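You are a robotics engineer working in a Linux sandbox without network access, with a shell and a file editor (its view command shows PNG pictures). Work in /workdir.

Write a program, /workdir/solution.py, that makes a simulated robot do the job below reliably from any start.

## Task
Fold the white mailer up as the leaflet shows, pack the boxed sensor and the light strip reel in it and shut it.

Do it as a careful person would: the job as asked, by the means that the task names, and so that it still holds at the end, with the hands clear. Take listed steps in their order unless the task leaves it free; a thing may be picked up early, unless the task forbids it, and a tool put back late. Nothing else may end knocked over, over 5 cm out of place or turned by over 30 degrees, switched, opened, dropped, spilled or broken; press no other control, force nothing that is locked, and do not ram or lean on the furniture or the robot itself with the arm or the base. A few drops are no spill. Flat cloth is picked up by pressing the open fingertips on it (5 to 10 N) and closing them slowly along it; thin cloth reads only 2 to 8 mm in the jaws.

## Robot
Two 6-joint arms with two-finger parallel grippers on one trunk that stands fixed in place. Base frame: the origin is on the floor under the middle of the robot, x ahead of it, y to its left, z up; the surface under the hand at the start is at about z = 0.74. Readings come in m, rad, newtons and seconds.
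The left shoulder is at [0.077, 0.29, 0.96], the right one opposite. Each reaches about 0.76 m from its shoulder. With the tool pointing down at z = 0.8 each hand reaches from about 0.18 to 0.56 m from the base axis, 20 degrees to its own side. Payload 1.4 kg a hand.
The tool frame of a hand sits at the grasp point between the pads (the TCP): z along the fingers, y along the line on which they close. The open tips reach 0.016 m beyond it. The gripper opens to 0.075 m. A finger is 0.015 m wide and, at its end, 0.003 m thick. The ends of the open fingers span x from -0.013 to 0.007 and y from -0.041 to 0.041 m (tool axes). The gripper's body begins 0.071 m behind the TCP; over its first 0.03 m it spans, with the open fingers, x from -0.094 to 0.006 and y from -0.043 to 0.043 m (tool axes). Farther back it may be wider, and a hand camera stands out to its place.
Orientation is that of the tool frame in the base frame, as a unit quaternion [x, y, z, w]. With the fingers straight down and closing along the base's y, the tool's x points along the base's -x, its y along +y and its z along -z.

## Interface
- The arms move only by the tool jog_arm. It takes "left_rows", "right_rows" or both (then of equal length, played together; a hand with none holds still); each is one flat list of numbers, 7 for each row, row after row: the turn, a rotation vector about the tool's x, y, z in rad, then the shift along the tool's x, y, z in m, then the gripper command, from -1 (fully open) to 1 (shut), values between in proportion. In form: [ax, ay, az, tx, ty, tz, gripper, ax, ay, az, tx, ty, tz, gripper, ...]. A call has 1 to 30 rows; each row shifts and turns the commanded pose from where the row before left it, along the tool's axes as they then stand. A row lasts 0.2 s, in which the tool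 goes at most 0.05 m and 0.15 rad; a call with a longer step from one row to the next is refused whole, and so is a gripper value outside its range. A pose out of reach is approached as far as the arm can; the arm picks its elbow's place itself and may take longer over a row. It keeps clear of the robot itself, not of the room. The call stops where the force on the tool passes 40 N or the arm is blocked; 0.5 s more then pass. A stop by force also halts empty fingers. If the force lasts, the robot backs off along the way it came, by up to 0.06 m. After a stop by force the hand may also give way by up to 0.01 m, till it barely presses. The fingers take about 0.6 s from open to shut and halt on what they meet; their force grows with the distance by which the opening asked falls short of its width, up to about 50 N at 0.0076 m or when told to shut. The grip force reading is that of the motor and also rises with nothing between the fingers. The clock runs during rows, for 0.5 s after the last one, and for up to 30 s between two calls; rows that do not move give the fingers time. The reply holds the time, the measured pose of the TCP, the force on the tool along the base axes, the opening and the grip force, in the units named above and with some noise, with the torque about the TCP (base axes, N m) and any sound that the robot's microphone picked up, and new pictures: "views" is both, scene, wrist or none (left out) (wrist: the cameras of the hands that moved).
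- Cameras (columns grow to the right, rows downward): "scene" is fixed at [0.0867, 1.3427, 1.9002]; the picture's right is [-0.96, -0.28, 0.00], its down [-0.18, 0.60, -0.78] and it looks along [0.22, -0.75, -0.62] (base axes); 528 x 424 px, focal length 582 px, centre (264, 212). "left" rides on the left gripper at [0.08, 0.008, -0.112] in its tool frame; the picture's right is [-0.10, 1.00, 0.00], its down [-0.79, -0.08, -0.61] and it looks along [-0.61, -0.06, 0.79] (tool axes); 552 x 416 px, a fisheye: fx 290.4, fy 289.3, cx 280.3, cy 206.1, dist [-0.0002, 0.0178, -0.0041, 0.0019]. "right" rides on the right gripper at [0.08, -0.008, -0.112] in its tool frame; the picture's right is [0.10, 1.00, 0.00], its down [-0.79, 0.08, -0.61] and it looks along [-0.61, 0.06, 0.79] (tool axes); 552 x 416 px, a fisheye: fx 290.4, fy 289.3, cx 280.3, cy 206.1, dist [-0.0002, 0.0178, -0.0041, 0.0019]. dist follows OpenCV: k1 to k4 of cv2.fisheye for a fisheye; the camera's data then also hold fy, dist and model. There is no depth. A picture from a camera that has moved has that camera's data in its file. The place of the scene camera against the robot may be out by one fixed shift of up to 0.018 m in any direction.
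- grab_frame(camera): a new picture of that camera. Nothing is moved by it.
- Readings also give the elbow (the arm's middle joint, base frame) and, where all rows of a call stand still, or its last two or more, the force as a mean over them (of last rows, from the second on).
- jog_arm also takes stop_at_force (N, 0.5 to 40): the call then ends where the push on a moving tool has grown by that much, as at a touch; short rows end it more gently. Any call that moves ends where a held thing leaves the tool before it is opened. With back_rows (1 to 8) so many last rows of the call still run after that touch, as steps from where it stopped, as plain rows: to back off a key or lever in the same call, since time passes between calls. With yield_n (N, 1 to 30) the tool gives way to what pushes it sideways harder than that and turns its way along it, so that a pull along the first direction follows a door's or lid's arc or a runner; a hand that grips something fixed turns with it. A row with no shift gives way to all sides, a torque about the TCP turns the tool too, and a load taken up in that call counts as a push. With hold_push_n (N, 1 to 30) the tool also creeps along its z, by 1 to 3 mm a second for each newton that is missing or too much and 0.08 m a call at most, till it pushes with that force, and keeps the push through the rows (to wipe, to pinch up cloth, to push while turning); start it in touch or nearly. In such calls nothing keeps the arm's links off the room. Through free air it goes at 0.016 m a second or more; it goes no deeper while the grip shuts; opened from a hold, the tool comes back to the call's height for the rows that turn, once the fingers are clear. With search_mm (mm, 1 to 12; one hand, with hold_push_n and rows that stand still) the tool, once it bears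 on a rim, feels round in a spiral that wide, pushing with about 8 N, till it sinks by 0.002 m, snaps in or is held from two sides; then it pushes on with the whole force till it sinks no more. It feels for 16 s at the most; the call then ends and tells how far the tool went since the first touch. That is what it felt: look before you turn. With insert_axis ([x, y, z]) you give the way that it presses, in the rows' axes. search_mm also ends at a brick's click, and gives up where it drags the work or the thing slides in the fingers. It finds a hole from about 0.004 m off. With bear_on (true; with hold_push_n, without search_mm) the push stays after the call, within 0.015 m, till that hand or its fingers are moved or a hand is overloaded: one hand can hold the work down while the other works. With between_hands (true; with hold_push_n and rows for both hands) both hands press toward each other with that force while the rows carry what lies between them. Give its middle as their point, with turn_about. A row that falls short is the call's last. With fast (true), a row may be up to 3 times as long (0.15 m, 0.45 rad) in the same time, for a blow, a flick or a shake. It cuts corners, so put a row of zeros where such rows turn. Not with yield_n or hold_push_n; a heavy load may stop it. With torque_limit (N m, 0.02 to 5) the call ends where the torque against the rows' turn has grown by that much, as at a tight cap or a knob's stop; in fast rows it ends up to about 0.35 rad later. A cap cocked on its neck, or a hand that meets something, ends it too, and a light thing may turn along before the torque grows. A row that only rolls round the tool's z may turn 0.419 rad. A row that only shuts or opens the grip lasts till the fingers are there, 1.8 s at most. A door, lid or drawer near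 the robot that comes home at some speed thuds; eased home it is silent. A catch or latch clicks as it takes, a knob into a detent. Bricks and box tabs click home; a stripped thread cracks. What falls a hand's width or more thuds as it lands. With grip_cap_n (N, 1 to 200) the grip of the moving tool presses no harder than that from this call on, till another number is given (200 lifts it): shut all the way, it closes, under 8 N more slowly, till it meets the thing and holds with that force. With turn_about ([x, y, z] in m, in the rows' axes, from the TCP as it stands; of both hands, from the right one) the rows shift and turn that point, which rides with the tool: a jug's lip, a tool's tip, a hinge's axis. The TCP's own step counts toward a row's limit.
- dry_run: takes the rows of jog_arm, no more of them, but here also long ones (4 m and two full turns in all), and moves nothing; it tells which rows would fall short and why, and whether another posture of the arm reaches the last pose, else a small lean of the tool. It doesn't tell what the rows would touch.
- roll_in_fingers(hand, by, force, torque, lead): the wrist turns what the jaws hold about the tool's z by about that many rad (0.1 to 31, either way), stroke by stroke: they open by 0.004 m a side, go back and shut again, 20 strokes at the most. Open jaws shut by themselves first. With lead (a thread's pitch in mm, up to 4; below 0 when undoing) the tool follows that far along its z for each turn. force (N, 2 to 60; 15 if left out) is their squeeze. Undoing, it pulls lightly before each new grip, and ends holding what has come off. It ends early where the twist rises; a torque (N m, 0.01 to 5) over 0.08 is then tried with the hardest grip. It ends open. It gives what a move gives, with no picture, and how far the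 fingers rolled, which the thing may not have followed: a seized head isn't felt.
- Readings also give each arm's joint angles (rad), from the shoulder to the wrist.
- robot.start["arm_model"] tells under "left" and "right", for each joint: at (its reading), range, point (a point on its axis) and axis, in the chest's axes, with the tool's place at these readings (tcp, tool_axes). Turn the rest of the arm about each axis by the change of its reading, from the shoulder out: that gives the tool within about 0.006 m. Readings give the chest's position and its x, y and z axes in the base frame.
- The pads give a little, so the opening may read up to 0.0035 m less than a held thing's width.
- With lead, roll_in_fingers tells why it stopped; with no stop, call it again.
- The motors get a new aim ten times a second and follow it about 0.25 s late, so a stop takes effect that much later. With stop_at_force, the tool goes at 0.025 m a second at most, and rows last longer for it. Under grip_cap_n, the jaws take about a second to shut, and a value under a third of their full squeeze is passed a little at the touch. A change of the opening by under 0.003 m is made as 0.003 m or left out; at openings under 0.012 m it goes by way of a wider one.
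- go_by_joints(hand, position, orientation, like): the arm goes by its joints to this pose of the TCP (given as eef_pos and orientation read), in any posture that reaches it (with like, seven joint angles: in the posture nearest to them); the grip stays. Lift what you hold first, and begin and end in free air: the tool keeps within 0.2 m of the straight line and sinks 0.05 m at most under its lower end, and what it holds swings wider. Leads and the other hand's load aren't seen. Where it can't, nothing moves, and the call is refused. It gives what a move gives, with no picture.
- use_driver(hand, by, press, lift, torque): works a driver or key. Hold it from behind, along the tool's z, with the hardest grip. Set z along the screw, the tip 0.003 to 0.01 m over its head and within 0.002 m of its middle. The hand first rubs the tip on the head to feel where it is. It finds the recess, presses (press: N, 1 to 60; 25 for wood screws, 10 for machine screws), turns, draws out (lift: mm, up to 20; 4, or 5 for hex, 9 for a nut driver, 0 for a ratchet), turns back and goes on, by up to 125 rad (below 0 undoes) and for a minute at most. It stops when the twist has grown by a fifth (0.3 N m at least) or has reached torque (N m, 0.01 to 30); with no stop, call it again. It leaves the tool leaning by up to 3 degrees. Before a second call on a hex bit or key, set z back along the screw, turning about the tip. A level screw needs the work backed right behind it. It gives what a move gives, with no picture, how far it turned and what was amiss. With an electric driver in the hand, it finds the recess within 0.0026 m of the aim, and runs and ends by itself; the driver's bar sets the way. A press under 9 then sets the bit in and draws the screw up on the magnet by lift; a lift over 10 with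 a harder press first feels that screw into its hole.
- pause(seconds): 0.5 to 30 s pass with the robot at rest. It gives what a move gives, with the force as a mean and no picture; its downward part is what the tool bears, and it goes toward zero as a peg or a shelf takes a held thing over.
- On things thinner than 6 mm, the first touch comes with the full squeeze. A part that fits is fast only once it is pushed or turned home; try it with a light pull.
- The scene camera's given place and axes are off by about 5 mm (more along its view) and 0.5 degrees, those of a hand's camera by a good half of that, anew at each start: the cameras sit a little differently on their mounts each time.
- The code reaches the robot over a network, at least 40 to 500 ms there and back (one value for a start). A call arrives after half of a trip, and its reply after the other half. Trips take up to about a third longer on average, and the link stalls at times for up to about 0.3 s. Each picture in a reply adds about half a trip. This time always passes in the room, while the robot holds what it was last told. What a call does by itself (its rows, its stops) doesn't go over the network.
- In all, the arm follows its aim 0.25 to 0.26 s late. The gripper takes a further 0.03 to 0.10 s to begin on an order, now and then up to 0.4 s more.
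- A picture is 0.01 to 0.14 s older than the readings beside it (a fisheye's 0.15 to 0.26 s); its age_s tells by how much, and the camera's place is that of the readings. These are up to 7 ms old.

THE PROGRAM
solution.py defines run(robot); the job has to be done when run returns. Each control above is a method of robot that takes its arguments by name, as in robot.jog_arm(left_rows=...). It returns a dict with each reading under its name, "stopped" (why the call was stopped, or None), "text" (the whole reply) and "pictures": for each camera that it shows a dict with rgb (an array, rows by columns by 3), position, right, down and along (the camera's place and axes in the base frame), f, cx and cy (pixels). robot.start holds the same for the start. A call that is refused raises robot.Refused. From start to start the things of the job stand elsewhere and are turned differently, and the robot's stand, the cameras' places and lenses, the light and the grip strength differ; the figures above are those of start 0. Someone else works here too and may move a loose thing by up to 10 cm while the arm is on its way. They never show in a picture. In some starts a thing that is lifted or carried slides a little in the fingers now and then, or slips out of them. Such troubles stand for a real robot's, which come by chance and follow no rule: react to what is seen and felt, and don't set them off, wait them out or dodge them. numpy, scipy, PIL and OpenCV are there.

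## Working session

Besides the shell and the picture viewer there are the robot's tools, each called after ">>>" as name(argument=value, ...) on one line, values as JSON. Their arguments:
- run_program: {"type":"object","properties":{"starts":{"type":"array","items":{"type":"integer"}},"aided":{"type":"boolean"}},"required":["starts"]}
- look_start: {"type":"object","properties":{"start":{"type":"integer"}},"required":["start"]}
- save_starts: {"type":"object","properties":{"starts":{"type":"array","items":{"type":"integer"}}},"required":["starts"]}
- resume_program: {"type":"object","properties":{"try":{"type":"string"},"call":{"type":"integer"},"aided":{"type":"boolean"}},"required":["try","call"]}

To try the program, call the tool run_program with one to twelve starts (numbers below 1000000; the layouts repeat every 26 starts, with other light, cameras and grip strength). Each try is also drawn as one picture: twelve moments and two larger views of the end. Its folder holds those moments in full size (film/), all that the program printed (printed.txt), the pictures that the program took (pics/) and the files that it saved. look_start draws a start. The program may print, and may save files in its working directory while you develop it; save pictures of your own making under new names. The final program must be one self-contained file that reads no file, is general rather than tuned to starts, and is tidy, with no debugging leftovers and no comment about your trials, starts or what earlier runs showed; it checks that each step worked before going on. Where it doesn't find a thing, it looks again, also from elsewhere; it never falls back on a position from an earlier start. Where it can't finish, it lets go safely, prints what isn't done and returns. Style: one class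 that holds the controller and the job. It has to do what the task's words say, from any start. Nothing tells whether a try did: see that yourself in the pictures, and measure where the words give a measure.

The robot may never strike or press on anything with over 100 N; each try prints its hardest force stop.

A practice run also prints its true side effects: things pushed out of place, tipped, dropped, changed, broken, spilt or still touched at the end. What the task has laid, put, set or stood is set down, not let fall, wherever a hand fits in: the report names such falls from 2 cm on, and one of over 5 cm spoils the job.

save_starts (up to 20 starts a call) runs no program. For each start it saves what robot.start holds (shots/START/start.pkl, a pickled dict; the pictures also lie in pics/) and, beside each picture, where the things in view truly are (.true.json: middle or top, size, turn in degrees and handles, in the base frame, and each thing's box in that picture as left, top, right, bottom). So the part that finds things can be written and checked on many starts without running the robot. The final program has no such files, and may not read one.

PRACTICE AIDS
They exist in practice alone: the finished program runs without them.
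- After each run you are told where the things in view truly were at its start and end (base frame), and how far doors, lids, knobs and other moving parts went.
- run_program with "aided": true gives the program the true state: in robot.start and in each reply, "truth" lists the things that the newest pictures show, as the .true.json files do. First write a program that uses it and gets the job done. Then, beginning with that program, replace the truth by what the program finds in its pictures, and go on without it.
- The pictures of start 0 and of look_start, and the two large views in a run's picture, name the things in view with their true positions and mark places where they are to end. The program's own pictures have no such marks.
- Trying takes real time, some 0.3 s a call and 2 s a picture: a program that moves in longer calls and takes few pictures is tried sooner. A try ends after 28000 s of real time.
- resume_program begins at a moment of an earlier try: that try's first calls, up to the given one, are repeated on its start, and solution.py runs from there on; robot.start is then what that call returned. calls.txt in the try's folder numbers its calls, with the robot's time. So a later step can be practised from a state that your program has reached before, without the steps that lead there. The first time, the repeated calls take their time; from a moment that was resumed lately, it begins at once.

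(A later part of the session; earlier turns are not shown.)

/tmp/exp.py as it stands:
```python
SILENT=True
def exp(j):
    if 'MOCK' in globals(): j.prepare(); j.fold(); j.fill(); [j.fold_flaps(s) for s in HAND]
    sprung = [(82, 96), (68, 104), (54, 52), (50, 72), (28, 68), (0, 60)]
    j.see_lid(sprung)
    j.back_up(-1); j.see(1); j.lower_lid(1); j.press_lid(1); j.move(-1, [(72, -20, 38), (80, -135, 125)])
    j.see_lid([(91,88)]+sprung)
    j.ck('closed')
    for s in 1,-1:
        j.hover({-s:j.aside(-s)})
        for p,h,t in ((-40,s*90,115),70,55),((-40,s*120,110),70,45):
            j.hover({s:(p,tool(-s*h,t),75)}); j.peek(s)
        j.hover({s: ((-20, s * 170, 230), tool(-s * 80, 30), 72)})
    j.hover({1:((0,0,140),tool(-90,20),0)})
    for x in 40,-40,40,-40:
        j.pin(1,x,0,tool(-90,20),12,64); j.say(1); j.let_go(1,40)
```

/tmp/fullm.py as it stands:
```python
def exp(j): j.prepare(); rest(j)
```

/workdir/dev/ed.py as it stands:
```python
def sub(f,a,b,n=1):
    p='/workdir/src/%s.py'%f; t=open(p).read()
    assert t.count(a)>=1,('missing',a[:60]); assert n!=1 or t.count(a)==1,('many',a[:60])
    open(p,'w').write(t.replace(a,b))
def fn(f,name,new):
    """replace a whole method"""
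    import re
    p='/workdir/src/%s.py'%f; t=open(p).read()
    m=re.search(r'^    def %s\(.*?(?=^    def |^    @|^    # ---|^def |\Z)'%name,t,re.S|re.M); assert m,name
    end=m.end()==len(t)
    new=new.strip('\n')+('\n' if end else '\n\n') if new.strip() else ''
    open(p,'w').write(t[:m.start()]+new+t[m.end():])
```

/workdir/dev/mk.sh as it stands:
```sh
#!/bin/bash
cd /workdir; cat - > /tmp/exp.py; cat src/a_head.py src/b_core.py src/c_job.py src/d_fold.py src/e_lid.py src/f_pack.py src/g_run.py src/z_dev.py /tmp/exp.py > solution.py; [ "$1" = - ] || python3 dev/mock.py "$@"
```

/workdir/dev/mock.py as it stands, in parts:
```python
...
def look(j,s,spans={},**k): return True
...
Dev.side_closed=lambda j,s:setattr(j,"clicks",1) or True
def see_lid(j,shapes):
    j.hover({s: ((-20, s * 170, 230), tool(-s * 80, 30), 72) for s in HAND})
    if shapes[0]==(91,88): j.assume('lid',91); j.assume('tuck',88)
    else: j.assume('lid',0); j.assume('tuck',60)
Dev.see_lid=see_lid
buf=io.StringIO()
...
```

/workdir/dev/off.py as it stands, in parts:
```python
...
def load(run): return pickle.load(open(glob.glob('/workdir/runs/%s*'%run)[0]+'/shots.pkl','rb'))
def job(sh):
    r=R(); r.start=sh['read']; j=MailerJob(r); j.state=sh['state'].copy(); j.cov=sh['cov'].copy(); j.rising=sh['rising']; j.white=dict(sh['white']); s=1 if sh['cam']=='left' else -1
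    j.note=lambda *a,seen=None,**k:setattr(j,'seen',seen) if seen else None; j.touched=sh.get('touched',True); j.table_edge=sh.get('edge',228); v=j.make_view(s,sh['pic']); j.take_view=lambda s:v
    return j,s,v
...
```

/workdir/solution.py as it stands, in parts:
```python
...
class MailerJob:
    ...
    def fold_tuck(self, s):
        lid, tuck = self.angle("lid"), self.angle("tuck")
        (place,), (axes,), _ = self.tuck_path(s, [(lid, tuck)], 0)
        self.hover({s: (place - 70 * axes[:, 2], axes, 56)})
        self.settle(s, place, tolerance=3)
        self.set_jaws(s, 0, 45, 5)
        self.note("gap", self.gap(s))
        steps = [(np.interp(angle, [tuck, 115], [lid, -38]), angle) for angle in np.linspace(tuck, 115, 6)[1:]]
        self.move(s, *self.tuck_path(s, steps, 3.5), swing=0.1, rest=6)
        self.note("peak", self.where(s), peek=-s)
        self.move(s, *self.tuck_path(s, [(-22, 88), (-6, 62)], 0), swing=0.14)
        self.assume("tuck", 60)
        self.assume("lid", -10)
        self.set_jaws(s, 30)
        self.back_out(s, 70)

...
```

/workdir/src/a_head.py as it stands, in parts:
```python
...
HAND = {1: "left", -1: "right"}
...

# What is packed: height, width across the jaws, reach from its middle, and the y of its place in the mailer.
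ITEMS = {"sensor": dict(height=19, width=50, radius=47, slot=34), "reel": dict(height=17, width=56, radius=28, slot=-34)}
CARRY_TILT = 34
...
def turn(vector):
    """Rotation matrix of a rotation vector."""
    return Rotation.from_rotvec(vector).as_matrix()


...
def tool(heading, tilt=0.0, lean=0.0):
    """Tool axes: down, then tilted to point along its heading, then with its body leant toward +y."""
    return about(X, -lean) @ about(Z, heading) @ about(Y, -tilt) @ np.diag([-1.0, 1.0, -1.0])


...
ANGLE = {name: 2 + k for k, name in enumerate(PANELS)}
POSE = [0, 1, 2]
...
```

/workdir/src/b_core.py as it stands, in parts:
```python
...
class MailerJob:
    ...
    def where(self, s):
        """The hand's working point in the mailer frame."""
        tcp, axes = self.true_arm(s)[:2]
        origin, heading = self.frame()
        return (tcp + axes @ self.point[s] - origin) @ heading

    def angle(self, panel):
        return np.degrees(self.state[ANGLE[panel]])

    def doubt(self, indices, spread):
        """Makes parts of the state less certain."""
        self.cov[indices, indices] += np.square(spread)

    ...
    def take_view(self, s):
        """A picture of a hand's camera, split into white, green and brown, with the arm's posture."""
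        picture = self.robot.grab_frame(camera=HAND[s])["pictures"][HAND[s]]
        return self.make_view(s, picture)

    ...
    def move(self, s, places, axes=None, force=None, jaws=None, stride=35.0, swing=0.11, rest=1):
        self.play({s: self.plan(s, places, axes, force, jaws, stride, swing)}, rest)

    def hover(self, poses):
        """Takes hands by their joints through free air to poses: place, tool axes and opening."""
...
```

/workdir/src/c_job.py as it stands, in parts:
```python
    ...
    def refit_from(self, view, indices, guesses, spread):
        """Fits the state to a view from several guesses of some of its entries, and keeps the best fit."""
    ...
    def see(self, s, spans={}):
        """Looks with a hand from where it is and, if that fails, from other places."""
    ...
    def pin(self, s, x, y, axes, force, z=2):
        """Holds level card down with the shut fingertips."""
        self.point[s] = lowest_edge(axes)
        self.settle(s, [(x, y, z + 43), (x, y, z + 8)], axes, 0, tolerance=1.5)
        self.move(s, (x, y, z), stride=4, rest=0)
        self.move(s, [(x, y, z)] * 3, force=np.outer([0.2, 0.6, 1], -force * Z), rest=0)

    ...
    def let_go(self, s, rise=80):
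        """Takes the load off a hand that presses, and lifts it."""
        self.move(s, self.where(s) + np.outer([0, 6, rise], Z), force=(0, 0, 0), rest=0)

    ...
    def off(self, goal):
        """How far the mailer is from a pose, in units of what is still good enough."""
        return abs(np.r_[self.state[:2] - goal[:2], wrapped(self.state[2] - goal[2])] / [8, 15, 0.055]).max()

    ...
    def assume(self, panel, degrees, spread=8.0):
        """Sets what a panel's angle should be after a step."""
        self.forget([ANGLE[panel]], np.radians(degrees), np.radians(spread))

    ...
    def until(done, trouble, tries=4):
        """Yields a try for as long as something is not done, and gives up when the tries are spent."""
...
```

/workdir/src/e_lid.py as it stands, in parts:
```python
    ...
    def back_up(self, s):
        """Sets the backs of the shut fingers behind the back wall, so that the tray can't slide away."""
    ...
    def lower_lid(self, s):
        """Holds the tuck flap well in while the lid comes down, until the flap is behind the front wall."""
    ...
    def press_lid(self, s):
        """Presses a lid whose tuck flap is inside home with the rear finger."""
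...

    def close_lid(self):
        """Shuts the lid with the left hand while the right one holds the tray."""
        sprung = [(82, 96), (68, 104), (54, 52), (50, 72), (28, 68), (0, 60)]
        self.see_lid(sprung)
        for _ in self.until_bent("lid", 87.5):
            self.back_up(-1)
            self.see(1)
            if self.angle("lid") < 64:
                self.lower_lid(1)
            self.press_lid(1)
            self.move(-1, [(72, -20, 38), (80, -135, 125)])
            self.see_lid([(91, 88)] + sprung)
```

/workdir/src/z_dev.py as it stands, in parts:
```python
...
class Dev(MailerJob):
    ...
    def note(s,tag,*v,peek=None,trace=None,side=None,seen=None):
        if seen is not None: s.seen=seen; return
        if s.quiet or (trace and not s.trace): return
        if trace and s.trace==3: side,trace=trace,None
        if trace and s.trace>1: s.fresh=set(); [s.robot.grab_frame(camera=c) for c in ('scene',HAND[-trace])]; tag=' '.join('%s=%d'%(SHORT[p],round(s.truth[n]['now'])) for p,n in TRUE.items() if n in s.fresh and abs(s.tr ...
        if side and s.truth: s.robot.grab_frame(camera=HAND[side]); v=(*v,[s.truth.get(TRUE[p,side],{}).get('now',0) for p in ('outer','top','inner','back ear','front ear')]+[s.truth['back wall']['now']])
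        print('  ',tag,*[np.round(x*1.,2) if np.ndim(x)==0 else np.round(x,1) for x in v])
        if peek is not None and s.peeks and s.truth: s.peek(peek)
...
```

```bash
cd /workdir; cut -c1-170 runs/112_start70/log.txt | sed 's/ [LR][ti]=[0-9]*(90)!//g'; cat src/f_pack.py
```

```text
  #1 Rlook F=89 TUCK=57 Lfe=90 Lo=90 Lw=97 Rfe=90 Ro=90 Rw=97 | 402 7 -0.6 d [16  0] 0.6
  #3 Llook | 400 5 -0.6 d [18  2] 0.6
   backed [ 57.5 -15.5  34.8] [-1.   0.6 -1.9]
  #4 peek B=90 | 400 5 -0.6 d [15  2] -0.4
  #5 Llook | 400 5 -0.6 d [15  2] -0.4
   lowered 45.4
  #6 peek LID=72 TUCK=116 | 400 5 -0.6 d [24 -1] -1.4
   pushed [ 0.8 -0.4 -1.9]
  #7 peek LID=69 TUCK=104 | 400 5 -0.6 d [12  2] 0.6
   pushed [ 0.  -1.1  2.8]
  #8 peek LID=78 TUCK=100 | 400 5 -0.6 d [8 3] 0.6
   pushed [ 0.1 -2.4 -1.7]
  #9 peek LID=81 | 400 5 -0.6 d [7 4] 1.6
   pushed [ 0.7 -2.7 -6.1]
  #10 peek  | 400 5 -0.6 d [7 4] 1.6
   pressed [ 4.9 -4.5 -1.5]
  #11 peek TUCK=97 | 400 5 -0.6 d [7 4] 1.6
  #13 Rlook TUCK=97(89)! | 385 8 0.2 d [22  1] 0.8
  #15 Llook TUCK=97(89)! | 393 8 0.4 d [14  1] 0.6
== CK closed 744 1163.0
  #16 peek  | 393 8 0.4 d [14  1] 0.6
  #17 peek  | 393 8 0.4 d [14  1] 0.6
  #18 peek  | 393 8 0.4 d [14  1] 0.6
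  #19 peek  | 393 8 0.4 d [14  1] 0.6
   l [38.2  0.6 64.9] F [ 1.7  0.2 16. ] g0.0
   l [-41.6   2.9  73.7] F [ 0.2  3.2 24. ] g0.0
   l [39.2 -0.9 64.3] F [ 0.3  0.4 16.9] g0.0
   l [-45.3   2.4  73.3] F [-2.   0.4 26.1] g0.0
DONE

    # ---------------------------------------------------------------- the sensor and the reel

    def spot_reel(self, view, floor):
        """Where a black ring round a white label shows, and how clearly."""
        height = floor + ITEMS["reel"]["height"]
        seen, light, white = (self.table_map(view, image, height, 2) for image in (1 + 0 * view["green"], view["rgb"].max(2), view["rgb"].min(2)))
        offset = 2 * np.mgrid[-22:23, -22:23]
        radius, sector = np.hypot(*offset), np.floor(np.arctan2(*offset) / np.pi * 4) % 8

        def mean(image, mask):
            share = cv2.filter2D(seen, -1, mask / mask.sum())
            return np.where(share > 0.6, cv2.filter2D(image, -1, mask / mask.sum()) / np.maximum(share, 0.6), np.nan)

        ring = np.array([mean(2 * light - white, (abs(radius - 24) < 2.5) & (sector == k)) for k in range(8)])
        around = np.array([mean(2 * light - white, (abs(radius - 39) < 4) & (sector == k)) for k in range(8)])
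        label = mean(np.minimum(2 * white - light, 0.9), radius < 17)
        darkest = np.nan_to_num(ring).sum(0) / np.maximum(np.isfinite(ring).sum(0), 1)
        score = np.nan_to_num(label - (darkest + np.nan_to_num(ring).max(0)) / 2) * ((around > ring + 0.08).sum(0) >= 5)
        row, column = np.unravel_index(score.argmax(), score.shape)
        return (np.array([2.0 * row, 2.0 * column - 700, 0]), score.max()) if score.max() > 0.2 else None

    def spot_sensor(self, view, floor):
        """Where the outline of a blue carton fits, and how well."""
        red, green, blue = np.moveaxis(view["rgb"], 2, 0)
        item = ITEMS["sensor"]
        seen, blueness = (self.table_map(view, image, floor + item["height"], 2) for image in (1 + 0 * red, blue - (red + 3 * green) / 4))
        density = cv2.blur(((blueness > 0.2) * 1.0)[:420], (25, 25))
        if density.max() < 0.3:
            return None
        row, column = np.clip(np.unravel_index(density.argmax(), density.shape), 50, (450, 650))
        seen, blueness = (image[row - 50:row + 50, column - 50:column + 50] for image in (seen, blueness))
        solid = np.zeros((100, 100), np.float32)
        cv2.fillConvexPoly(solid, cv2.convexHull(cv2.findNonZero(np.uint8(blueness > 0.42 * np.percentile(blueness, 96)))), 1)
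        eye = self.camera(view, self.state)[1]
        foot = (eye[:2] - [2 * row, 2 * column - 700]) * item["height"] / (eye[2] - TABLE - floor)
        best = 0, None
        for heading in np.radians(np.arange(-90, 90, 2)):
            corners = np.array([(x, y) for x in (-40, 40) for y in (-25, 25)]) @ turn(heading * Z)[:2, :2].T
            shape = np.zeros((81, 81), np.float32)
            cv2.fillConvexPoly(shape, cv2.convexHull(np.int32((np.r_[corners, corners + foot][:, ::-1] / 2 + 40) * 16)), 1, shift=4)
            score = cv2.filter2D((2 * solid - 1) * seen, -1, shape, borderType=cv2.BORDER_CONSTANT) / max(shape.sum(), solid.sum())
            i, j = np.unravel_index(score.argmax(), score.shape)
            if score.max() > best[0]:
                best = score.max(), np.array([2.0 * (row - 50 + i), 2.0 * (column - 50 + j) - 700, heading])
        return best[::-1] if best[0] > 0.45 else None

    def spot(self, name, view, floor=0.0):
        """The pose (x, y, heading) in the base frame of an item that lies flat, and a score, or None."""
        return (self.spot_sensor if name == "sensor" else self.spot_reel)(view, floor)

    @staticmethod
    def grasp_for(name, pose, tilts):
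        """The margin of reach, the hand, and the tool's heading in the base frame and its tilt for taking an item."""
        s, corners, options = 1 if pose[1] > 0 else -1, np.vstack(hand_parts(75)), []
        for heading in np.degrees(pose[2]) + np.array([-180, 0, 180]) if name == "sensor" else range(-75, 76, 15):
            for tilt in tilts:
                axes = tool(heading, tilt)
                places = [np.array([*pose[:2], TABLE + 20]) - back * axes[:, 2] for back in (0, 100)]
                hand = np.vstack([corners @ axes.T + place for place in places])
                trunk = np.maximum(hand[:, 0] - TRUNK_FRONT, hand[:, 2] - TRUNK_TOP).min()
                margin = min(*(inverse(s, place, axes)[1] for place in places), trunk / 160, 0.35)
                options.append((margin - abs(heading) / 2000 - abs(tilt - CARRY_TILT) / 500, s, heading, tilt))
        return max(options)

    def seek(self, name):
        """Looks for an item where it was last seen, then over the rest of the table."""
        side = np.sign(self.items[name][1] if name in self.items else ITEMS[name]["slot"])
        spots = [self.items[name][:2]] if name in self.items else []
        spots += [(x, s * y) for s in (side, -side) for x, y in ((430, 330), (300, 300), (560, 420), (330, 480), (300, 100))]
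        for x, y in spots:
            s = 1 if y > 0 else -1
            place = np.clip(x - 30, 290, 480), s * max(abs(y), 240), 220
            heading = np.degrees(np.arctan2(y - place[1], 150))
            self.hover({-s: self.aside(-s), s: (*self.in_base(place, tool(heading, np.clip((x - 290) / 8, 3, 35))), 75)})
            found = self.spot(name, self.take_view(s))
            if found:
                self.items[name] = found[0]
                return
        raise Unfinished(f"the {name} is not to be seen")

    def pull_near(self, s, name):
        """Hooks the fingertips behind an item that is too far to take, and slides it toward the shoulder."""
        x, y, turned = self.items[name]
        heading = np.arctan2(y - 300 * s, x - 60)
        extent = abs(np.array([np.cos(turned - heading), np.sin(turned - heading)])) @ [40, 25] if name == "sensor" else 28
        middle, axes = self.in_base((x, y, 9), tool(np.degrees(heading), 48))
        away = unit(axes[:, 2] * [1, 1, 0])
        self.hover({s: (middle + 60 * Z, axes, 30)})
        self.settle(s, middle + (extent + 17) * away + [[0, 0, 25], [0, 0, 0]], tolerance=3, stride=15)
        self.move(s, middle - 90 * away, stride=10)
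        self.items[name][:2] = (self.frame()[0] + self.frame()[1] @ (self.where(s) - (extent + 10) * away))[:2]
        self.move(s, self.where(s) + 15 * away + [[0, 0, 10], [0, 0, 80]])

    def holds(self, s, name):
        return abs(self.gap(s) - ITEMS[name]["width"] + 1.5) < 6

    def take(self, name, tilts):
        """Finds an item and takes it just off the table. Gives the hand that holds it and the tool's tilt."""
        self.hover({s: self.aside(s) for s in HAND})
        known = name in self.items
        for _ in range(10):
            if not known:
                self.seek(name)
            pose = self.items[name]
            margin, s, heading, tilt = self.grasp_for(name, pose, tilts)
            if margin < 0.05 and np.linalg.norm(pose[:2] - [60, 300 * s]) > 480:
                self.pull_near(s, name)
                known = False
                continue
            place, axes = self.in_base((*pose[:2], 0), tool(heading, tilt))
            self.hover({s: (place + 35 * Z - 60 * axes[:, 2], axes, 75)})
            found = self.spot(name, self.take_view(s))
            self.note("spotted", pose, found[0] if found else 0)
            known = found is not None
            if not known:
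                continue
            self.items[name] = found[0]
            if np.linalg.norm(found[0][:2] - pose[:2]) > 12 or abs(np.sin(found[0][2] - pose[2])) > 0.15:
                continue
            heading += np.degrees(np.arctan(np.tan(found[0][2] - pose[2])))
            place, axes = self.in_base((*found[0][:2], 5), tool(heading, tilt))
            place += 11 * axes[:, 2] * [1, 1, 0]
            self.settle(s, [place - 35 * axes[:, 2], place], axes, tolerance=2, stride=15)
            self.set_jaws(s, 0, 12, 8)
            self.move(s, place + 14 * Z, stride=8)
            self.note("taken", self.gap(s), self.where(s) - place, peek=s)
            if self.holds(s, name):
                return s, tilt
            self.set_jaws(s, 75)
            self.let_go(s)
            known = False
        raise Unfinished(f"the {name} could not be taken")

    def carry(self, s, name, places, axes, stride=25.0):
        """Carries an item through places for as long as it stays in the jaws, and sets it down at the last one."""
        for place, own in zip(places, np.broadcast_to(axes, (len(places), 3, 3))):
            if not self.holds(s, name):
                break
            self.move(s, place, own, stride=stride, rest=0)
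            self.items[name] = np.r_[(self.frame()[0] + self.frame()[1] @ self.where(s))[:2], 0]
        held = self.holds(s, name)
        if held:
            self.move(s, places[-1], force=-3 * Z, stride=5, rest=2)
            self.note("down", self.where(s), self.felt(s), self.gap(s), peek=s)
            self.set_jaws(s, ITEMS[name]["width"] + 9, rest=4)
        back = self.frame()[1].T @ self.aim[s][1][:, 2]
        self.move(s, self.where(s) + np.array([25 * Z, 95 * Z - 35 * back]), force=(0, 0, 0))
        return held

    def room_at(self, name, place):
        """How far an item at a place of the base frame is from where the blank, and the hands at its edges, will be."""
        def distance(pose):
            return np.linalg.norm((EDGE_POINT @ turn(pose[2] * Z).T)[:, :2] + pose[:2] - place[:2], axis=1).min()

        way = np.linspace([[*self.state[:2], wrapped(self.state[2])], self.bench(62)], [self.bench(80) + SKEW] * 2, 12).reshape(-1, 3)
        return min(min(map(distance, way)) - 25, distance(self.bench(62)) - 75) - ITEMS[name]["radius"]

    def lies_well(self, name):
        """Whether an item is handy for packing, and out of the way of what is still to be folded."""
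        pose = self.items[name]
        return self.grasp_for(name, pose, [CARRY_TILT])[0] > 0.1 and (len(self.locked) == 2 or self.room_at(name, pose) > 0)

    def make_room(self, name):
        """Moves an item to a better place if it needs one."""
        if name not in self.items:
            self.seek(name)
        for _ in self.until(lambda: self.lies_well(name), f"the {name} could not be set aside"):
            s, tilt = self.take(name, (CARRY_TILT, 15, 0, -15))
            spots = [np.array([x, s * y]) for x in np.arange(max(self.table_edge + 70, 360), 500, 20) for y in range(300, 480, 20)]
            spot = max(spots, key=lambda at: min(self.room_at(name, at), 20) - np.linalg.norm(at - self.items[name][:2]) / 20)
            place, axes = self.in_base((*spot, 5), tool(0, tilt))
            self.carry(s, name, np.linspace(self.where(s), place + 14 * Z, 4)[1:].tolist() + [place],
                       [self.axes(s), self.axes(s), axes, axes])
            self.seek(name)

    def put_in(self, name):
        """Sets an item down in its half of the tray. Tells whether it lies there."""
        self.make_room(name)
        s, slot = self.take(name, [CARRY_TILT])[0], ITEMS[name]["slot"]
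        level, leaning = tool(0, CARRY_TILT), tool(0, CARRY_TILT, -np.sign(slot) * 8)
        self.move(s, (-10, s * 200, 22), level, rest=2)
        self.look(s, widely=True)
        places = [(-10, s * 160, 88), (-6, slot * 0.7, 88), (0, slot * 0.8, 55), (6, slot, 22), (12, slot, 15), (18, slot, 11)]
        try:
            placed = self.carry(s, name, places, [level] * 2 + [leaning] * 4)
        except Bumped:
            self.carry(s, name, [(*self.where(s)[:2], 100), *((-10, s * 220, z) for z in (100, 20, 5))], level)
            raise
        self.hover({s: ((-75, slot, 150), tool(0, 8), 75)})
        self.see(s)
        found = self.spot(name, self.take_view(s), CARD)
        inside = found and (abs(self.in_base((*found[0][:2], 0), np.eye(3))[0][:2]) < [45, 75]).all()
        self.note("inside", placed, self.in_base((*found[0][:2], 0), np.eye(3))[0] if found else 0, found[1] if found else 0)
        return inside or placed

    def pack(self, name):
        for _ in self.until(lambda: name in self.packed, f"the {name} does not stay in the jaws"):
            if self.put_in(name):
                self.packed.add(name)
```

```bash
cd /workdir; cat > /tmp/o.py <<'E'
exec(open('/workdir/dev/off.py').read())
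for st in (52,54,56,57,61,63,65,66,68,70,73,76):
    S=load('108_start%d'%st); out=[]
    for k,sh in enumerate(S):
        if 'truth' in sh and 'boxed sensor' in sh['fresh'] and 'white mailer' in sh['truth']:
            m=sh['truth']['white mailer']; t=sh['truth']['boxed sensor']; h=turn(np.radians(m['yaw']+90)*Z)
            p=(np.array(t['centre'])-m['centre'])@h*1000-[0,0,0]
            if abs(p[1])<80 and abs(p[0])<60:
                o='(%.0f %.0f %.0f %.0f lid%.0f)'%(*p,(t['yaw']-m['yaw'])%180-90,sh['truth']['lid']['now'])
                if not out or out[-1][1][:8]!=o[:8]: out.append((k,o))
    print(st,' '.join('%d%s'%x for x in out[:5]))
E
python3 /tmp/o.py; sed -n '/CK pack(.sensor/,/CK fold_flaps(1)/p' runs/108_start70/log.txt | sed 's/ [LR][ti]=[0-9]*(90)!//g' | cut -c1-150
```

```text
52 77(-1 32 13 -1 lid0) 93(-1 33 11 -1 lid0) 94(-0 33 11 -2 lid-28) 95(-2 33 11 -1 lid-8) 98(-0 32 11 -2 lid-6)
54 88(-0 34 15 -2 lid0) 98(-1 35 11 -2 lid0) 99(1 34 12 -2 lid-35) 100(1 34 11 -2 lid-12) 101(0 34 11 -2 lid-12)
56 75(1 35 15 0 lid0) 76(1 37 11 -1 lid0) 88(1 36 11 -1 lid0) 90(2 36 11 -1 lid-8) 92(1 36 11 -1 lid-8)
57 71(-1 33 15 -1 lid0) 72(-1 34 11 -1 lid0) 78(-1 33 11 -1 lid0) 81(-2 33 11 0 lid0) 82(-2 34 11 -1 lid-26)
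61 73(6 32 15 -2 lid-0) 74(6 33 11 -2 lid-0) 84(6 34 11 -1 lid-26) 85(7 34 11 -2 lid-7) 88(6 34 11 -1 lid-5)
63 69(3 33 15 1 lid0) 70(2 35 11 0 lid0) 80(2 34 12 1 lid-29) 81(2 35 11 0 lid-9) 87(1 35 11 1 lid-1)
65 76(4 36 15 -2 lid1) 77(4 36 11 -2 lid1) 86(4 37 11 -2 lid1) 87(3 37 11 -1 lid-29) 94(4 37 11 -1 lid-2)
66 83(8 29 15 1 lid0) 84(8 31 11 0 lid0) 94(10 31 11 0 lid-28) 95(8 31 11 0 lid-9) 98(9 31 12 1 lid-6)
68 75(1 26 14 1 lid0) 76(1 27 11 1 lid0) 82(2 28 11 1 lid0) 86(1 28 11 1 lid-32) 87(2 28 11 1 lid-10)
70 79(-14 25 14 0 lid0) 80(-14 26 11 0 lid0) 85(-13 27 11 0 lid0) 86(-13 30 11 0 lid0) 90(-12 30 11 0 lid-28)
73 75(1 33 15 -1 lid2) 76(1 35 11 -2 lid2) 85(2 35 11 -1 lid2) 87(1 35 11 -2 lid-6) 90(2 34 11 -2 lid-6)
76 77(1 33 15 -3 lid0) 78(1 34 11 -3 lid0) 84(0 34 11 -3 lid0) 87(1 34 11 -3 lid0) 89(1 33 11 -4 lid-9)
== CK pack('sensor') 538 834.2
== make_room('sensor')
   spotted [358. 382.   0.] [364.  380.   -0.1]
   taken 50.9 [ 6.1  1.4 21.2]
  #77 peek  | 413 -12 -2.1 d [17  5] 0.1
  #78 Llook | 412 -13 -2.0 d [18  5] 0.0
   down [ 8.8 25.5  9.9] [-0.3 -0.2  5.2] 49.9
  #79 peek  | 412 -13 -2.0 d [24  6] 0.0
  #80 Llook | 417 -13 -2.2 d [19  5] 0.2
   inside 1.0 0.0 0.0
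== CK pack('reel') 563 874.1
== make_room('reel')
   spotted [ 366. -360.    0.] [ 364. -360.    0.]
   taken 54.7 [ 1.6 -2.2 17.6]
  #83 peek  | 417 -13 -2.2 d [19  5] 0.2
  #84 Rlook | 416 -12 -2.2 d [20  5] 0.2
   down [  3.2 -32.5  10.3] [-2.6 -1.7  7.6] 54.7
  #85 peek  | 416 -12 -2.2 d [20  5] 0.2
  #86 Rlook | 418 -10 -2.2 d [18  4] 0.2
   inside 1.0 [ -0.6 -33.8   0. ] 0.58
== CK fold_flaps(1) 588 916.2
```

```bash
cd /workdir; python3 - <<'E'
exec(open('/workdir/dev/ed.py').read())
fn('e_lid','see_lid','''    def see_lid(self):
        """Looks from both sides how far the lid and its tuck flap are turned."""
        self.hover({s: ((-20, s * 170, 230), tool(-s * 80, 30), 72) for s in HAND})
        self.doubt(POSE, [5, 5, 0.04])
        for s in -1, 1:
            self.refit_from(self.take_view(s), [ANGLE["lid"], ANGLE["tuck"]], np.radians(LID_SHAPES), 0.07)
            self.see(s)

    def lid_is_home(self, s):
        """Presses on the rear and on the front of the lid, and feels whether the front lies as low."""
        axes, heights = tool(-s * 90, 20), []
        self.hover({s: ((40, s * 30, 140), axes, 0)})
        for x in 40, -40:
            self.pin(s, x, 0, axes, 8, 64)
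            heights.append(self.where(s)[2])
            self.let_go(s, 55)
        self.note("heights", *heights)
        return heights[1] < heights[0] + 3.5
''')
fn('e_lid','close_lid','''    def close_lid(self):
        """Shuts the lid with the left hand while the right one backs the tray."""
        self.see_lid()
        for _ in self.until(lambda: self.angle("lid") > 76 and self.lid_is_home(1), "the lid does not go home", 3):
            self.back_up(-1)
            self.see(1)
            if self.angle("lid") < 64:
                self.lower_lid(1)
            self.press_lid(1)
            self.move(-1, [(72, -20, 38), (80, -135, 125)])
            self.see_lid()
''')
sub('a_head','''ITEMS = {"sensor": dict(height=19, width=50, radius=47, slot=34), "reel": dict(height=17, width=56, radius=28, slot=-34)}''',
'''ITEMS = {"sensor": dict(height=19, width=50, radius=47, grip=-2, slot=34), "reel": dict(height=17, width=56, radius=28, grip=11, slot=-34)}''')
sub('a_head','''# What is packed: height, width across the jaws, reach from its middle, and the y of its place in the mailer.''',
'''# What is packed: height, width across the jaws, reach from its middle, how far the fingertips go past that, and its y in the mailer.''')
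sub('a_head','''# What is packed:''','''# Angles of the lid and its tuck flap at which they may come to rest, from shut to upright.
LID_SHAPES = [(88, 90), (68, 104), (54, 52), (50, 72), (28, 68), (0, 60)]

# What is packed:''')
sub('f_pack','place += 11 * axes[:, 2] * [1, 1, 0]','place += ITEMS[name]["grip"] * axes[:, 2] * [1, 1, 0]')
sub('f_pack','''(-6, slot * 0.7, 88), (0, slot * 0.8, 55), (6, slot, 22), (12, slot, 15), (18, slot, 11)]''','''(-7, slot * 0.7, 88), (-2, slot * 0.8, 55), (4, slot, 22), (10, slot, 15), (15, slot, 11)]''')
s=open('dev/mock.py').read()
a=s.index('def see_lid'); b=s.index('Dev.see_lid')
s=s[:a]+'''def see_lid(j):
    j.hover({s: ((-20, s * 170, 230), tool(-s * 80, 30), 72) for s in HAND})
    if getattr(j,'lidseen',0): j.assume('lid',91); j.assume('tuck',88)
    else: j.assume('lid',0); j.assume('tuck',60)
    j.lidseen=1
'''+s[b:]
open('dev/mock.py','w').write(s)
E
dev/mk.sh 15 < /tmp/fullm.py | tail -14
cat > /tmp/o.py <<'E'
exec(open('/workdir/dev/off.py').read())
for st in (54,57,63,66,70,52,61,76):
    S=load('108_start%d'%st); out=[]; n=0
    ks=[k for k,sh in enumerate(S) if 'after' in sh and sh['truth'].get('lid',{}).get('now',0)>30]
    for k in ks[:5]:
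        sh=S[k]; j,s,v=job(sh); j.doubt(POSE,[5,5,.04]); t=time.time()
        n=j.refit_from(v,[ANGLE['lid'],ANGLE['tuck']],np.radians(LID_SHAPES),0.07); ok=j.look(s)
        out.append('%s %d/%d(%d/%d)%s'%(HAND[s][0],j.angle('lid'),j.angle('tuck'),sh['truth']['lid']['now'],sh['truth']['tuck flap']['now'],'' if ok else 'FAIL'))
    print(st,' | '.join(out))
E
python3 /tmp/o.py
```

```text
== fold_flaps(-1) t=713 [408.  -0.] 
hold_by_wall:1325 l F=6
hold_by_wall:1332 l Lt=2 Li=4 Lo=4 cmdtrunk=8
fold_wing:1542 r Rw=1 LID=1
fold_wing:1546 r Rw=1 LID=1
fold_wing:1551 r Rw=1
== close_lid t=765 [408.  -0.] 
back_up:1596 r B=3 LID=4
lower_lid:1607 l TUCK=0 LID=5
press_lid:1615 l TUCK=5
press_lid:1617 l TUCK=6
press_lid:1619 l TUCK=2
close_lid:1650 l TUCK=1
mock t=833
54 l 59/71(53/51) | r 55/50(53/51) | l 55/51(53/51) | l 90/90(53/65)FAIL | l 52/68(53/65)
57 l 53/51(53/51) | r 55/51(53/51) | r 54/51(53/51) | l 55/104(53/51) | l 90/90(53/65)FAIL
63 l 56/44(53/51) | r 55/49(53/51) | l 54/50(53/51) | l 54/52(53/64)
66 l 53/51(53/51)
70 l 81/89(82/96) | r 83/104(82/96) | l 82/103(82/96) | l 82/92(83/95) | r 83/104(83/95)
52 l 87/89(91/88)
61 l 87/103(91/88)
76 l 86/89(91/88)
```

```bash
cd /workdir; python3 - <<'E'
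exec(open('/workdir/dev/ed.py').read())
sub('e_lid','''        lid, tuck = self.angle("lid"), self.angle("tuck")
        steps = [(lid, tuck - 20, 30)]''','''        lid, tuck = self.angle("lid"), min(self.angle("tuck"), 65)
        steps = [(lid, tuck - 20, 30)]''')
E
dev/mk.sh 22 < /tmp/fullm.py | tail -3; dev/mk.sh - < /tmp/full.py; cp -r src old/src_113; tail -3 solution.py
```

```text
press_lid:1619 l TUCK=2
close_lid:1650 l TUCK=1
mock t=802
SILENT=False
SILENT=True
def exp(j): j.prepare(); rest(j)
```

>>> run_program(starts=[79,81,84,85,86,88,90,93,95,97,100,101], aided=true)

```text
start 79: the program ran to its end; ended at 1153 s after 909 calls; force stops 0; side effects: none; picture: runs/113_start79/film.png
truly, at the start (base frame, m): white mailer middle [0.456, 0.085, 0.741], turned -97.0 degrees; boxed sensor middle [0.395, 0.417, 0.749], turned -142.0 degrees; white mailer inside top [0.46, 0.084, 0.743], turned -97.0 degrees; light strip reel middle [0.539, -0.174, 0.748], turned -31.0 degrees; white mailer left front ear middle [0.383, 0.209, 0.741], turned to -0.0 degrees (shut 90.0, open 0.0); white mailer left inner wall middle [0.478, 0.278, 0.741], turned to 0.0 degrees (shut 90.0, open 0.0); white mailer left wall top middle [0.474, 0.244, 0.741], turned to 0.0 degrees (shut 90.0, open 0.0); white mailer left outer wall middle [0.47, 0.209, 0.741], turned to -0.0 degrees (shut 90.0, open 0.0); white mailer front wall middle [0.369, 0.095, 0.741], turned to 0.0 degrees (shut 90.0, open 0.0); white mailer left back ear middle [0.555, 0.189, 0.741], turned to 0.0 degrees (shut 90.0, open 0.0); white mailer back wall middle [0.543, 0.075, 0.741], turned to -0.0 degrees (shut 90.0, open 0.0); white mailer right front ear middle [0.356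, -0.019, 0.741], turned to -0.0 degrees (shut 90.0, open 0.0); white mailer left lid wing middle [0.641, 0.169, 0.741], turned to 0.0 degrees (shut 90.0, open 0.0); white mailer right outer wall middle [0.441, -0.039, 0.741], turned to -0.0 degrees (shut 90.0, open 0.0); white mailer right inner wall middle [0.433, -0.108, 0.741], turned to 0.0 degrees (shut 90.0, open 0.0); white mailer lid middle [0.629, 0.065, 0.741], turned to -0.0 degrees (shut 90.0, open 0.0)
truly, at the end (base frame, m): white mailer middle [0.456, 0.014, 0.742], turned -77.0 degrees; boxed sensor middle [0.395, 0.417, 0.749], turned -142.0 degrees; white mailer inside top [0.46, 0.014, 0.743], turned -77.0 degrees; light strip reel middle [0.493, -0.342, 0.748], turned -30.0 degrees; white mailer left lid wing middle [0.486, 0.128, 0.86], turned to 4.2 degrees (shut 90.0, open 0.0); white mailer tuck flap middle [0.51, 0.026, 0.942], turned to 0.1 degrees (shut 90.0, open 0.0); white mailer right wall top middle [0.476, -0.074, 0.805], turned to 81.2 degrees (shut 90.0, open 0.0); white mailer right lid wing middle [0.534, -0.077, 0.86], turned to 0.0 degrees (shut 90.0, open 0.0); white mailer left front ear middle [0.405, 0.097, 0.772], turned to 84.2 degrees (shut 90.0, open 0.0); white mailer left inner wall middle [0.414, 0.201, 0.752], turned to 20.3 degrees (shut 90.0, open 0.0); white mailer left back ear middle [0.467, 0.115, 0.772], turned to 73.3 degrees (shut 90.0, open 0.0); white mailer lid middle [0.511, 0.026, 0.859], turned to 0.5 degrees (shut 90.0, open 0.0); white mailer left wall top middle [0.422, 0.17, 0.742], turned to 0.3 degrees (shut 90.0, open 0.0); white mailer right outer wall middle [0.477, -0.078, 0.773], turned to 89.6 degrees (shut 90.0, open 0.0); white mailer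 right inner wall middle [0.475, -0.071, 0.775], turned to 98.0 degrees (shut 90.0, open 0.0); white mailer left outer wall middle [0.429, 0.136, 0.741], turned to -0.0 degrees (shut 90.0, open 0.0)
truly, parts that move: white mailer left front ear turns from 90 (shut) to 0 (open) degrees: -0 at the start, -78.4 to 156.3 on the way, 84.2 at the end; white mailer left inner wall turns from 90 (shut) to 0 (open) degrees: 0 at the start, 0 to 48.3 on the way, 20.3 at the end; white mailer left wall top turns from 90 (shut) to 0 (open) degrees: 0 at the start, -0.5 to 0.5 on the way, 0.3 at the end; white mailer left outer wall turns from 90 (shut) to 0 (open) degrees: -0 at the start, -0.1 to 4.2 on the way, -0 at the end; white mailer front wall turns from 90 (shut) to 0 (open) degrees: 0 at the start, 0 to 161.2 on the way, 89.7 at the end; white mailer left back ear turns from 90 (shut) to 0 (open) degrees: 0 at the start, -6.6 to 144.7 on the way, 73.3 at the end; white mailer back wall turns from 90 (shut) to 0 (open) degrees: -0 at the start, -0 to 90.3 on the way, 90.2 at the end; white mailer right front ear turns from 90 (shut) to 0 (open) degrees: -0 at the start, -78.4 to 157.5 on the way, 89.5 at the end
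UNFINISHED the blank could not be slid into place | looks failed 0

start 81: the program ran to its end; ended at 1335 s after 1085 calls; force stops 0; side effects: none; picture: runs/113_start81/film.png
truly, at the start (base frame, m): white mailer middle [0.401, -0.038, 0.741], turned -79.0 degrees; boxed sensor middle [0.419, 0.33, 0.749], turned 76.0 degrees; white mailer inside top [0.405, -0.037, 0.743], turned -79.0 degrees; light strip reel middle [0.519, -0.44, 0.748], turned -3.0 degrees; white mailer right front ear middle [0.337, -0.167, 0.741], turned to -0.0 degrees (shut 90.0, open 0.0); white mailer right outer wall middle [0.424, -0.161, 0.741], turned to -0.0 degrees (shut 90.0, open 0.0); white mailer right wall top middle [0.43, -0.195, 0.741], turned to 0.0 degrees (shut 90.0, open 0.0); white mailer right inner wall middle [0.436, -0.229, 0.741], turned to 0.0 degrees (shut 90.0, open 0.0); white mailer left front ear middle [0.295, 0.059, 0.741], turned to -0.0 degrees (shut 90.0, open 0.0); white mailer front wall middle [0.315, -0.054, 0.741], turned to 0.0 degrees (shut 90.0, open 0.0); white mailer left wall top middle [0.372, 0.119, 0.741], turned to 0.0 degrees (shut 90.0, open 0.0); white mailer left outer wall middle [0.378, 0.085, 0.741], turned to -0.0 degrees (shut 90.0, open 0.0); white mailer right back ear middle [0.507, -0.135, 0.741], turned to 0.0 degrees (shut 90.0, open 0.0); white mailer left inner wall middle [0.365, 0.153, 0.741], turned to 0.0 degrees (shut 90.0, open 0.0); white mailer back wall middle [0.487, -0.022, 0.741], turned to -0.0 degrees (shut 90.0, open 0.0); white mailer left back ear middle [0.465, 0.091, 0.741], turned to 0.0 degrees (shut 90.0, open 0.0)
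truly, at the end (base frame, m): white mailer middle [0.414, -0.014, 0.741], turned -93.0 degrees; boxed sensor middle [0.43, 0.38, 0.749], turned 1.0 degrees; white mailer inside top [0.418, -0.014, 0.743], turned -93.0 degrees; light strip reel middle [0.519, -0.44, 0.748], turned -3.0 degrees; white mailer left wall top middle [0.419, 0.076, 0.805], turned to 85.7 degrees (shut 90.0, open 0.0); white mailer left lid wing middle [0.474, 0.088, 0.86], turned to 5.9 degrees (shut 90.0, open 0.0); white mailer left inner wall middle [0.418, 0.072, 0.774], turned to 93.9 degrees (shut 90.0, open 0.0); white mailer left outer wall middle [0.419, 0.079, 0.773], turned to 89.6 degrees (shut 90.0, open 0.0); white mailer left front ear middle [0.387, 0.078, 0.772], turned to 89.5 degrees (shut 90.0, open 0.0); white mailer left back ear middle [0.45, 0.074, 0.772], turned to 89.5 degrees (shut 90.0, open 0.0); white mailer lid middle [0.471, -0.017, 0.859], turned to -0.5 degrees (shut 90.0, open 0.0); white mailer tuck flap middle [0.471, -0.017, 0.942], turned to 0.1 degrees (shut 90.0, open 0.0); white mailer front wall middle [0.357, -0.011, 0.773], turned to 89.9 degrees (shut 90.0, open 0.0); white mailer back wall middle [0.47, -0.017, 0.773], turned to 90.0 degrees (shut 90.0, open 0.0); white mailer right lid wing middle [0.465, -0.122, 0.86], turned to 0.0 degrees (shut 90.0, open 0.0); white mailer right wall top middle [0.409, -0.104, 0.805], turned to 81.4 degrees (shut 90.0, open 0.0)
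truly, parts that move: white mailer right front ear turns from 90 (shut) to 0 (open) degrees: -0 at the start, -77.9 to 157 on the way, 89.5 at the end; white mailer right outer wall turns from 90 (shut) to 0 (open) degrees: -0 at the start, -0.1 to 90.4 on the way, 89.6 at the end; white mailer right wall top turns from 90 (shut) to 0 (open) degrees: 0 at the start, -1.1 to 97.5 on the way, 81.4 at the end; white mailer right inner wall turns from 90 (shut) to 0 (open) degrees: 0 at the start, 0 to 111.6 on the way, 97.9 at the end; white mailer left front ear turns from 90 (shut) to 0 (open) degrees: -0 at the start, -77.9 to 157 on the way, 89.5 at the end; white mailer front wall turns from 90 (shut) to 0 (open) degrees: 0 at the start, 0 to 161 on the way, 89.9 at the end; white mailer left wall top turns from 90 (shut) to 0 (open) degrees: 0 at the start, -0.1 to 98.7 on the way, 85.7 at the end; white mailer left outer wall turns from 90 (shut) to 0 (open) degrees: -0 at the start, -0.8 to 90.4 on the way, 89.6 at the end
UNFINISHED the tabs of the left side do not click home | looks failed 0

start 84: the program ran to its end; ended at 1171 s after 754 calls; force stops 0; side effects: none; picture: runs/113_start84/film.png
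truly, at the start (base frame, m): white mailer middle [0.462, -0.036, 0.741], turned -114.0 degrees; boxed sensor middle [0.568, 0.343, 0.749], turned -140.0 degrees; white mailer inside top [0.466, -0.038, 0.743], turned -114.0 degrees; light strip reel middle [0.471, -0.476, 0.748], turned -149.0 degrees; white mailer right inner wall middle [0.383, -0.213, 0.741], turned to 0.0 degrees (shut 90.0, open 0.0); white mailer right wall top middle [0.397, -0.182, 0.741], turned to 0.0 degrees (shut 90.0, open 0.0); white mailer right outer wall middle [0.412, -0.15, 0.741], turned to -0.0 degrees (shut 90.0, open 0.0); white mailer right front ear middle [0.336, -0.106, 0.741], turned to -0.0 degrees (shut 90.0, open 0.0); white mailer right back ear middle [0.495, -0.176, 0.741], turned to 0.0 degrees (shut 90.0, open 0.0); white mailer front wall middle [0.382, 0.0, 0.741], turned to 0.0 degrees (shut 90.0, open 0.0); white mailer right lid wing middle [0.579, -0.203, 0.741], turned to 0.0 degrees (shut 90.0, open 0.0); white mailer back wall middle [0.543, -0.072, 0.741], turned to -0.0 degrees (shut 90.0, open 0.0); white mailer lid middle [0.622, -0.107, 0.741], turned to -0.0 degrees (shut 90.0, open 0.0); white mailer left front ear middle [0.43, 0.104, 0.741], turned to -0.0 degrees (shut 90.0, open 0.0); white mailer left outer wall middle [0.513, 0.078, 0.741], turned to -0.0 degrees (shut 90.0, open 0.0); white mailer left back ear middle [0.588, 0.034, 0.741], turned to 0.0 degrees (shut 90.0, open 0.0)
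truly, at the end (base frame, m): white mailer right wall top middle [0.394, -0.08, 0.805], turned to 81.0 degrees (shut 90.0, open 0.0); white mailer left wall top middle [0.401, 0.1, 0.805], turned to 79.3 degrees (shut 90.0, open 0.0); white mailer right outer wall middle [0.394, -0.083, 0.773], turned to 89.6 degrees (shut 90.0, open 0.0); white mailer left outer wall middle [0.401, 0.103, 0.773], turned to 89.7 degrees (shut 90.0, open 0.0); white mailer right inner wall middle [0.394, -0.076, 0.775], turned to 98.3 degrees (shut 90.0, open 0.0); white mailer left inner wall middle [0.401, 0.096, 0.775], turned to 99.9 degrees (shut 90.0, open 0.0); white mailer left lid wing middle [0.402, 0.089, 0.779], turned to 96.7 degrees (shut 90.0, open 0.0); white mailer lid middle [0.398, 0.01, 0.802], turned to 91.3 degrees (shut 90.0, open 0.0); white mailer front wall middle [0.341, 0.012, 0.773], turned to 89.3 degrees (shut 90.0, open 0.0); white mailer back wall middle [0.453, 0.008, 0.773], turned to 91.1 degrees (shut 90.0, open 0.0)
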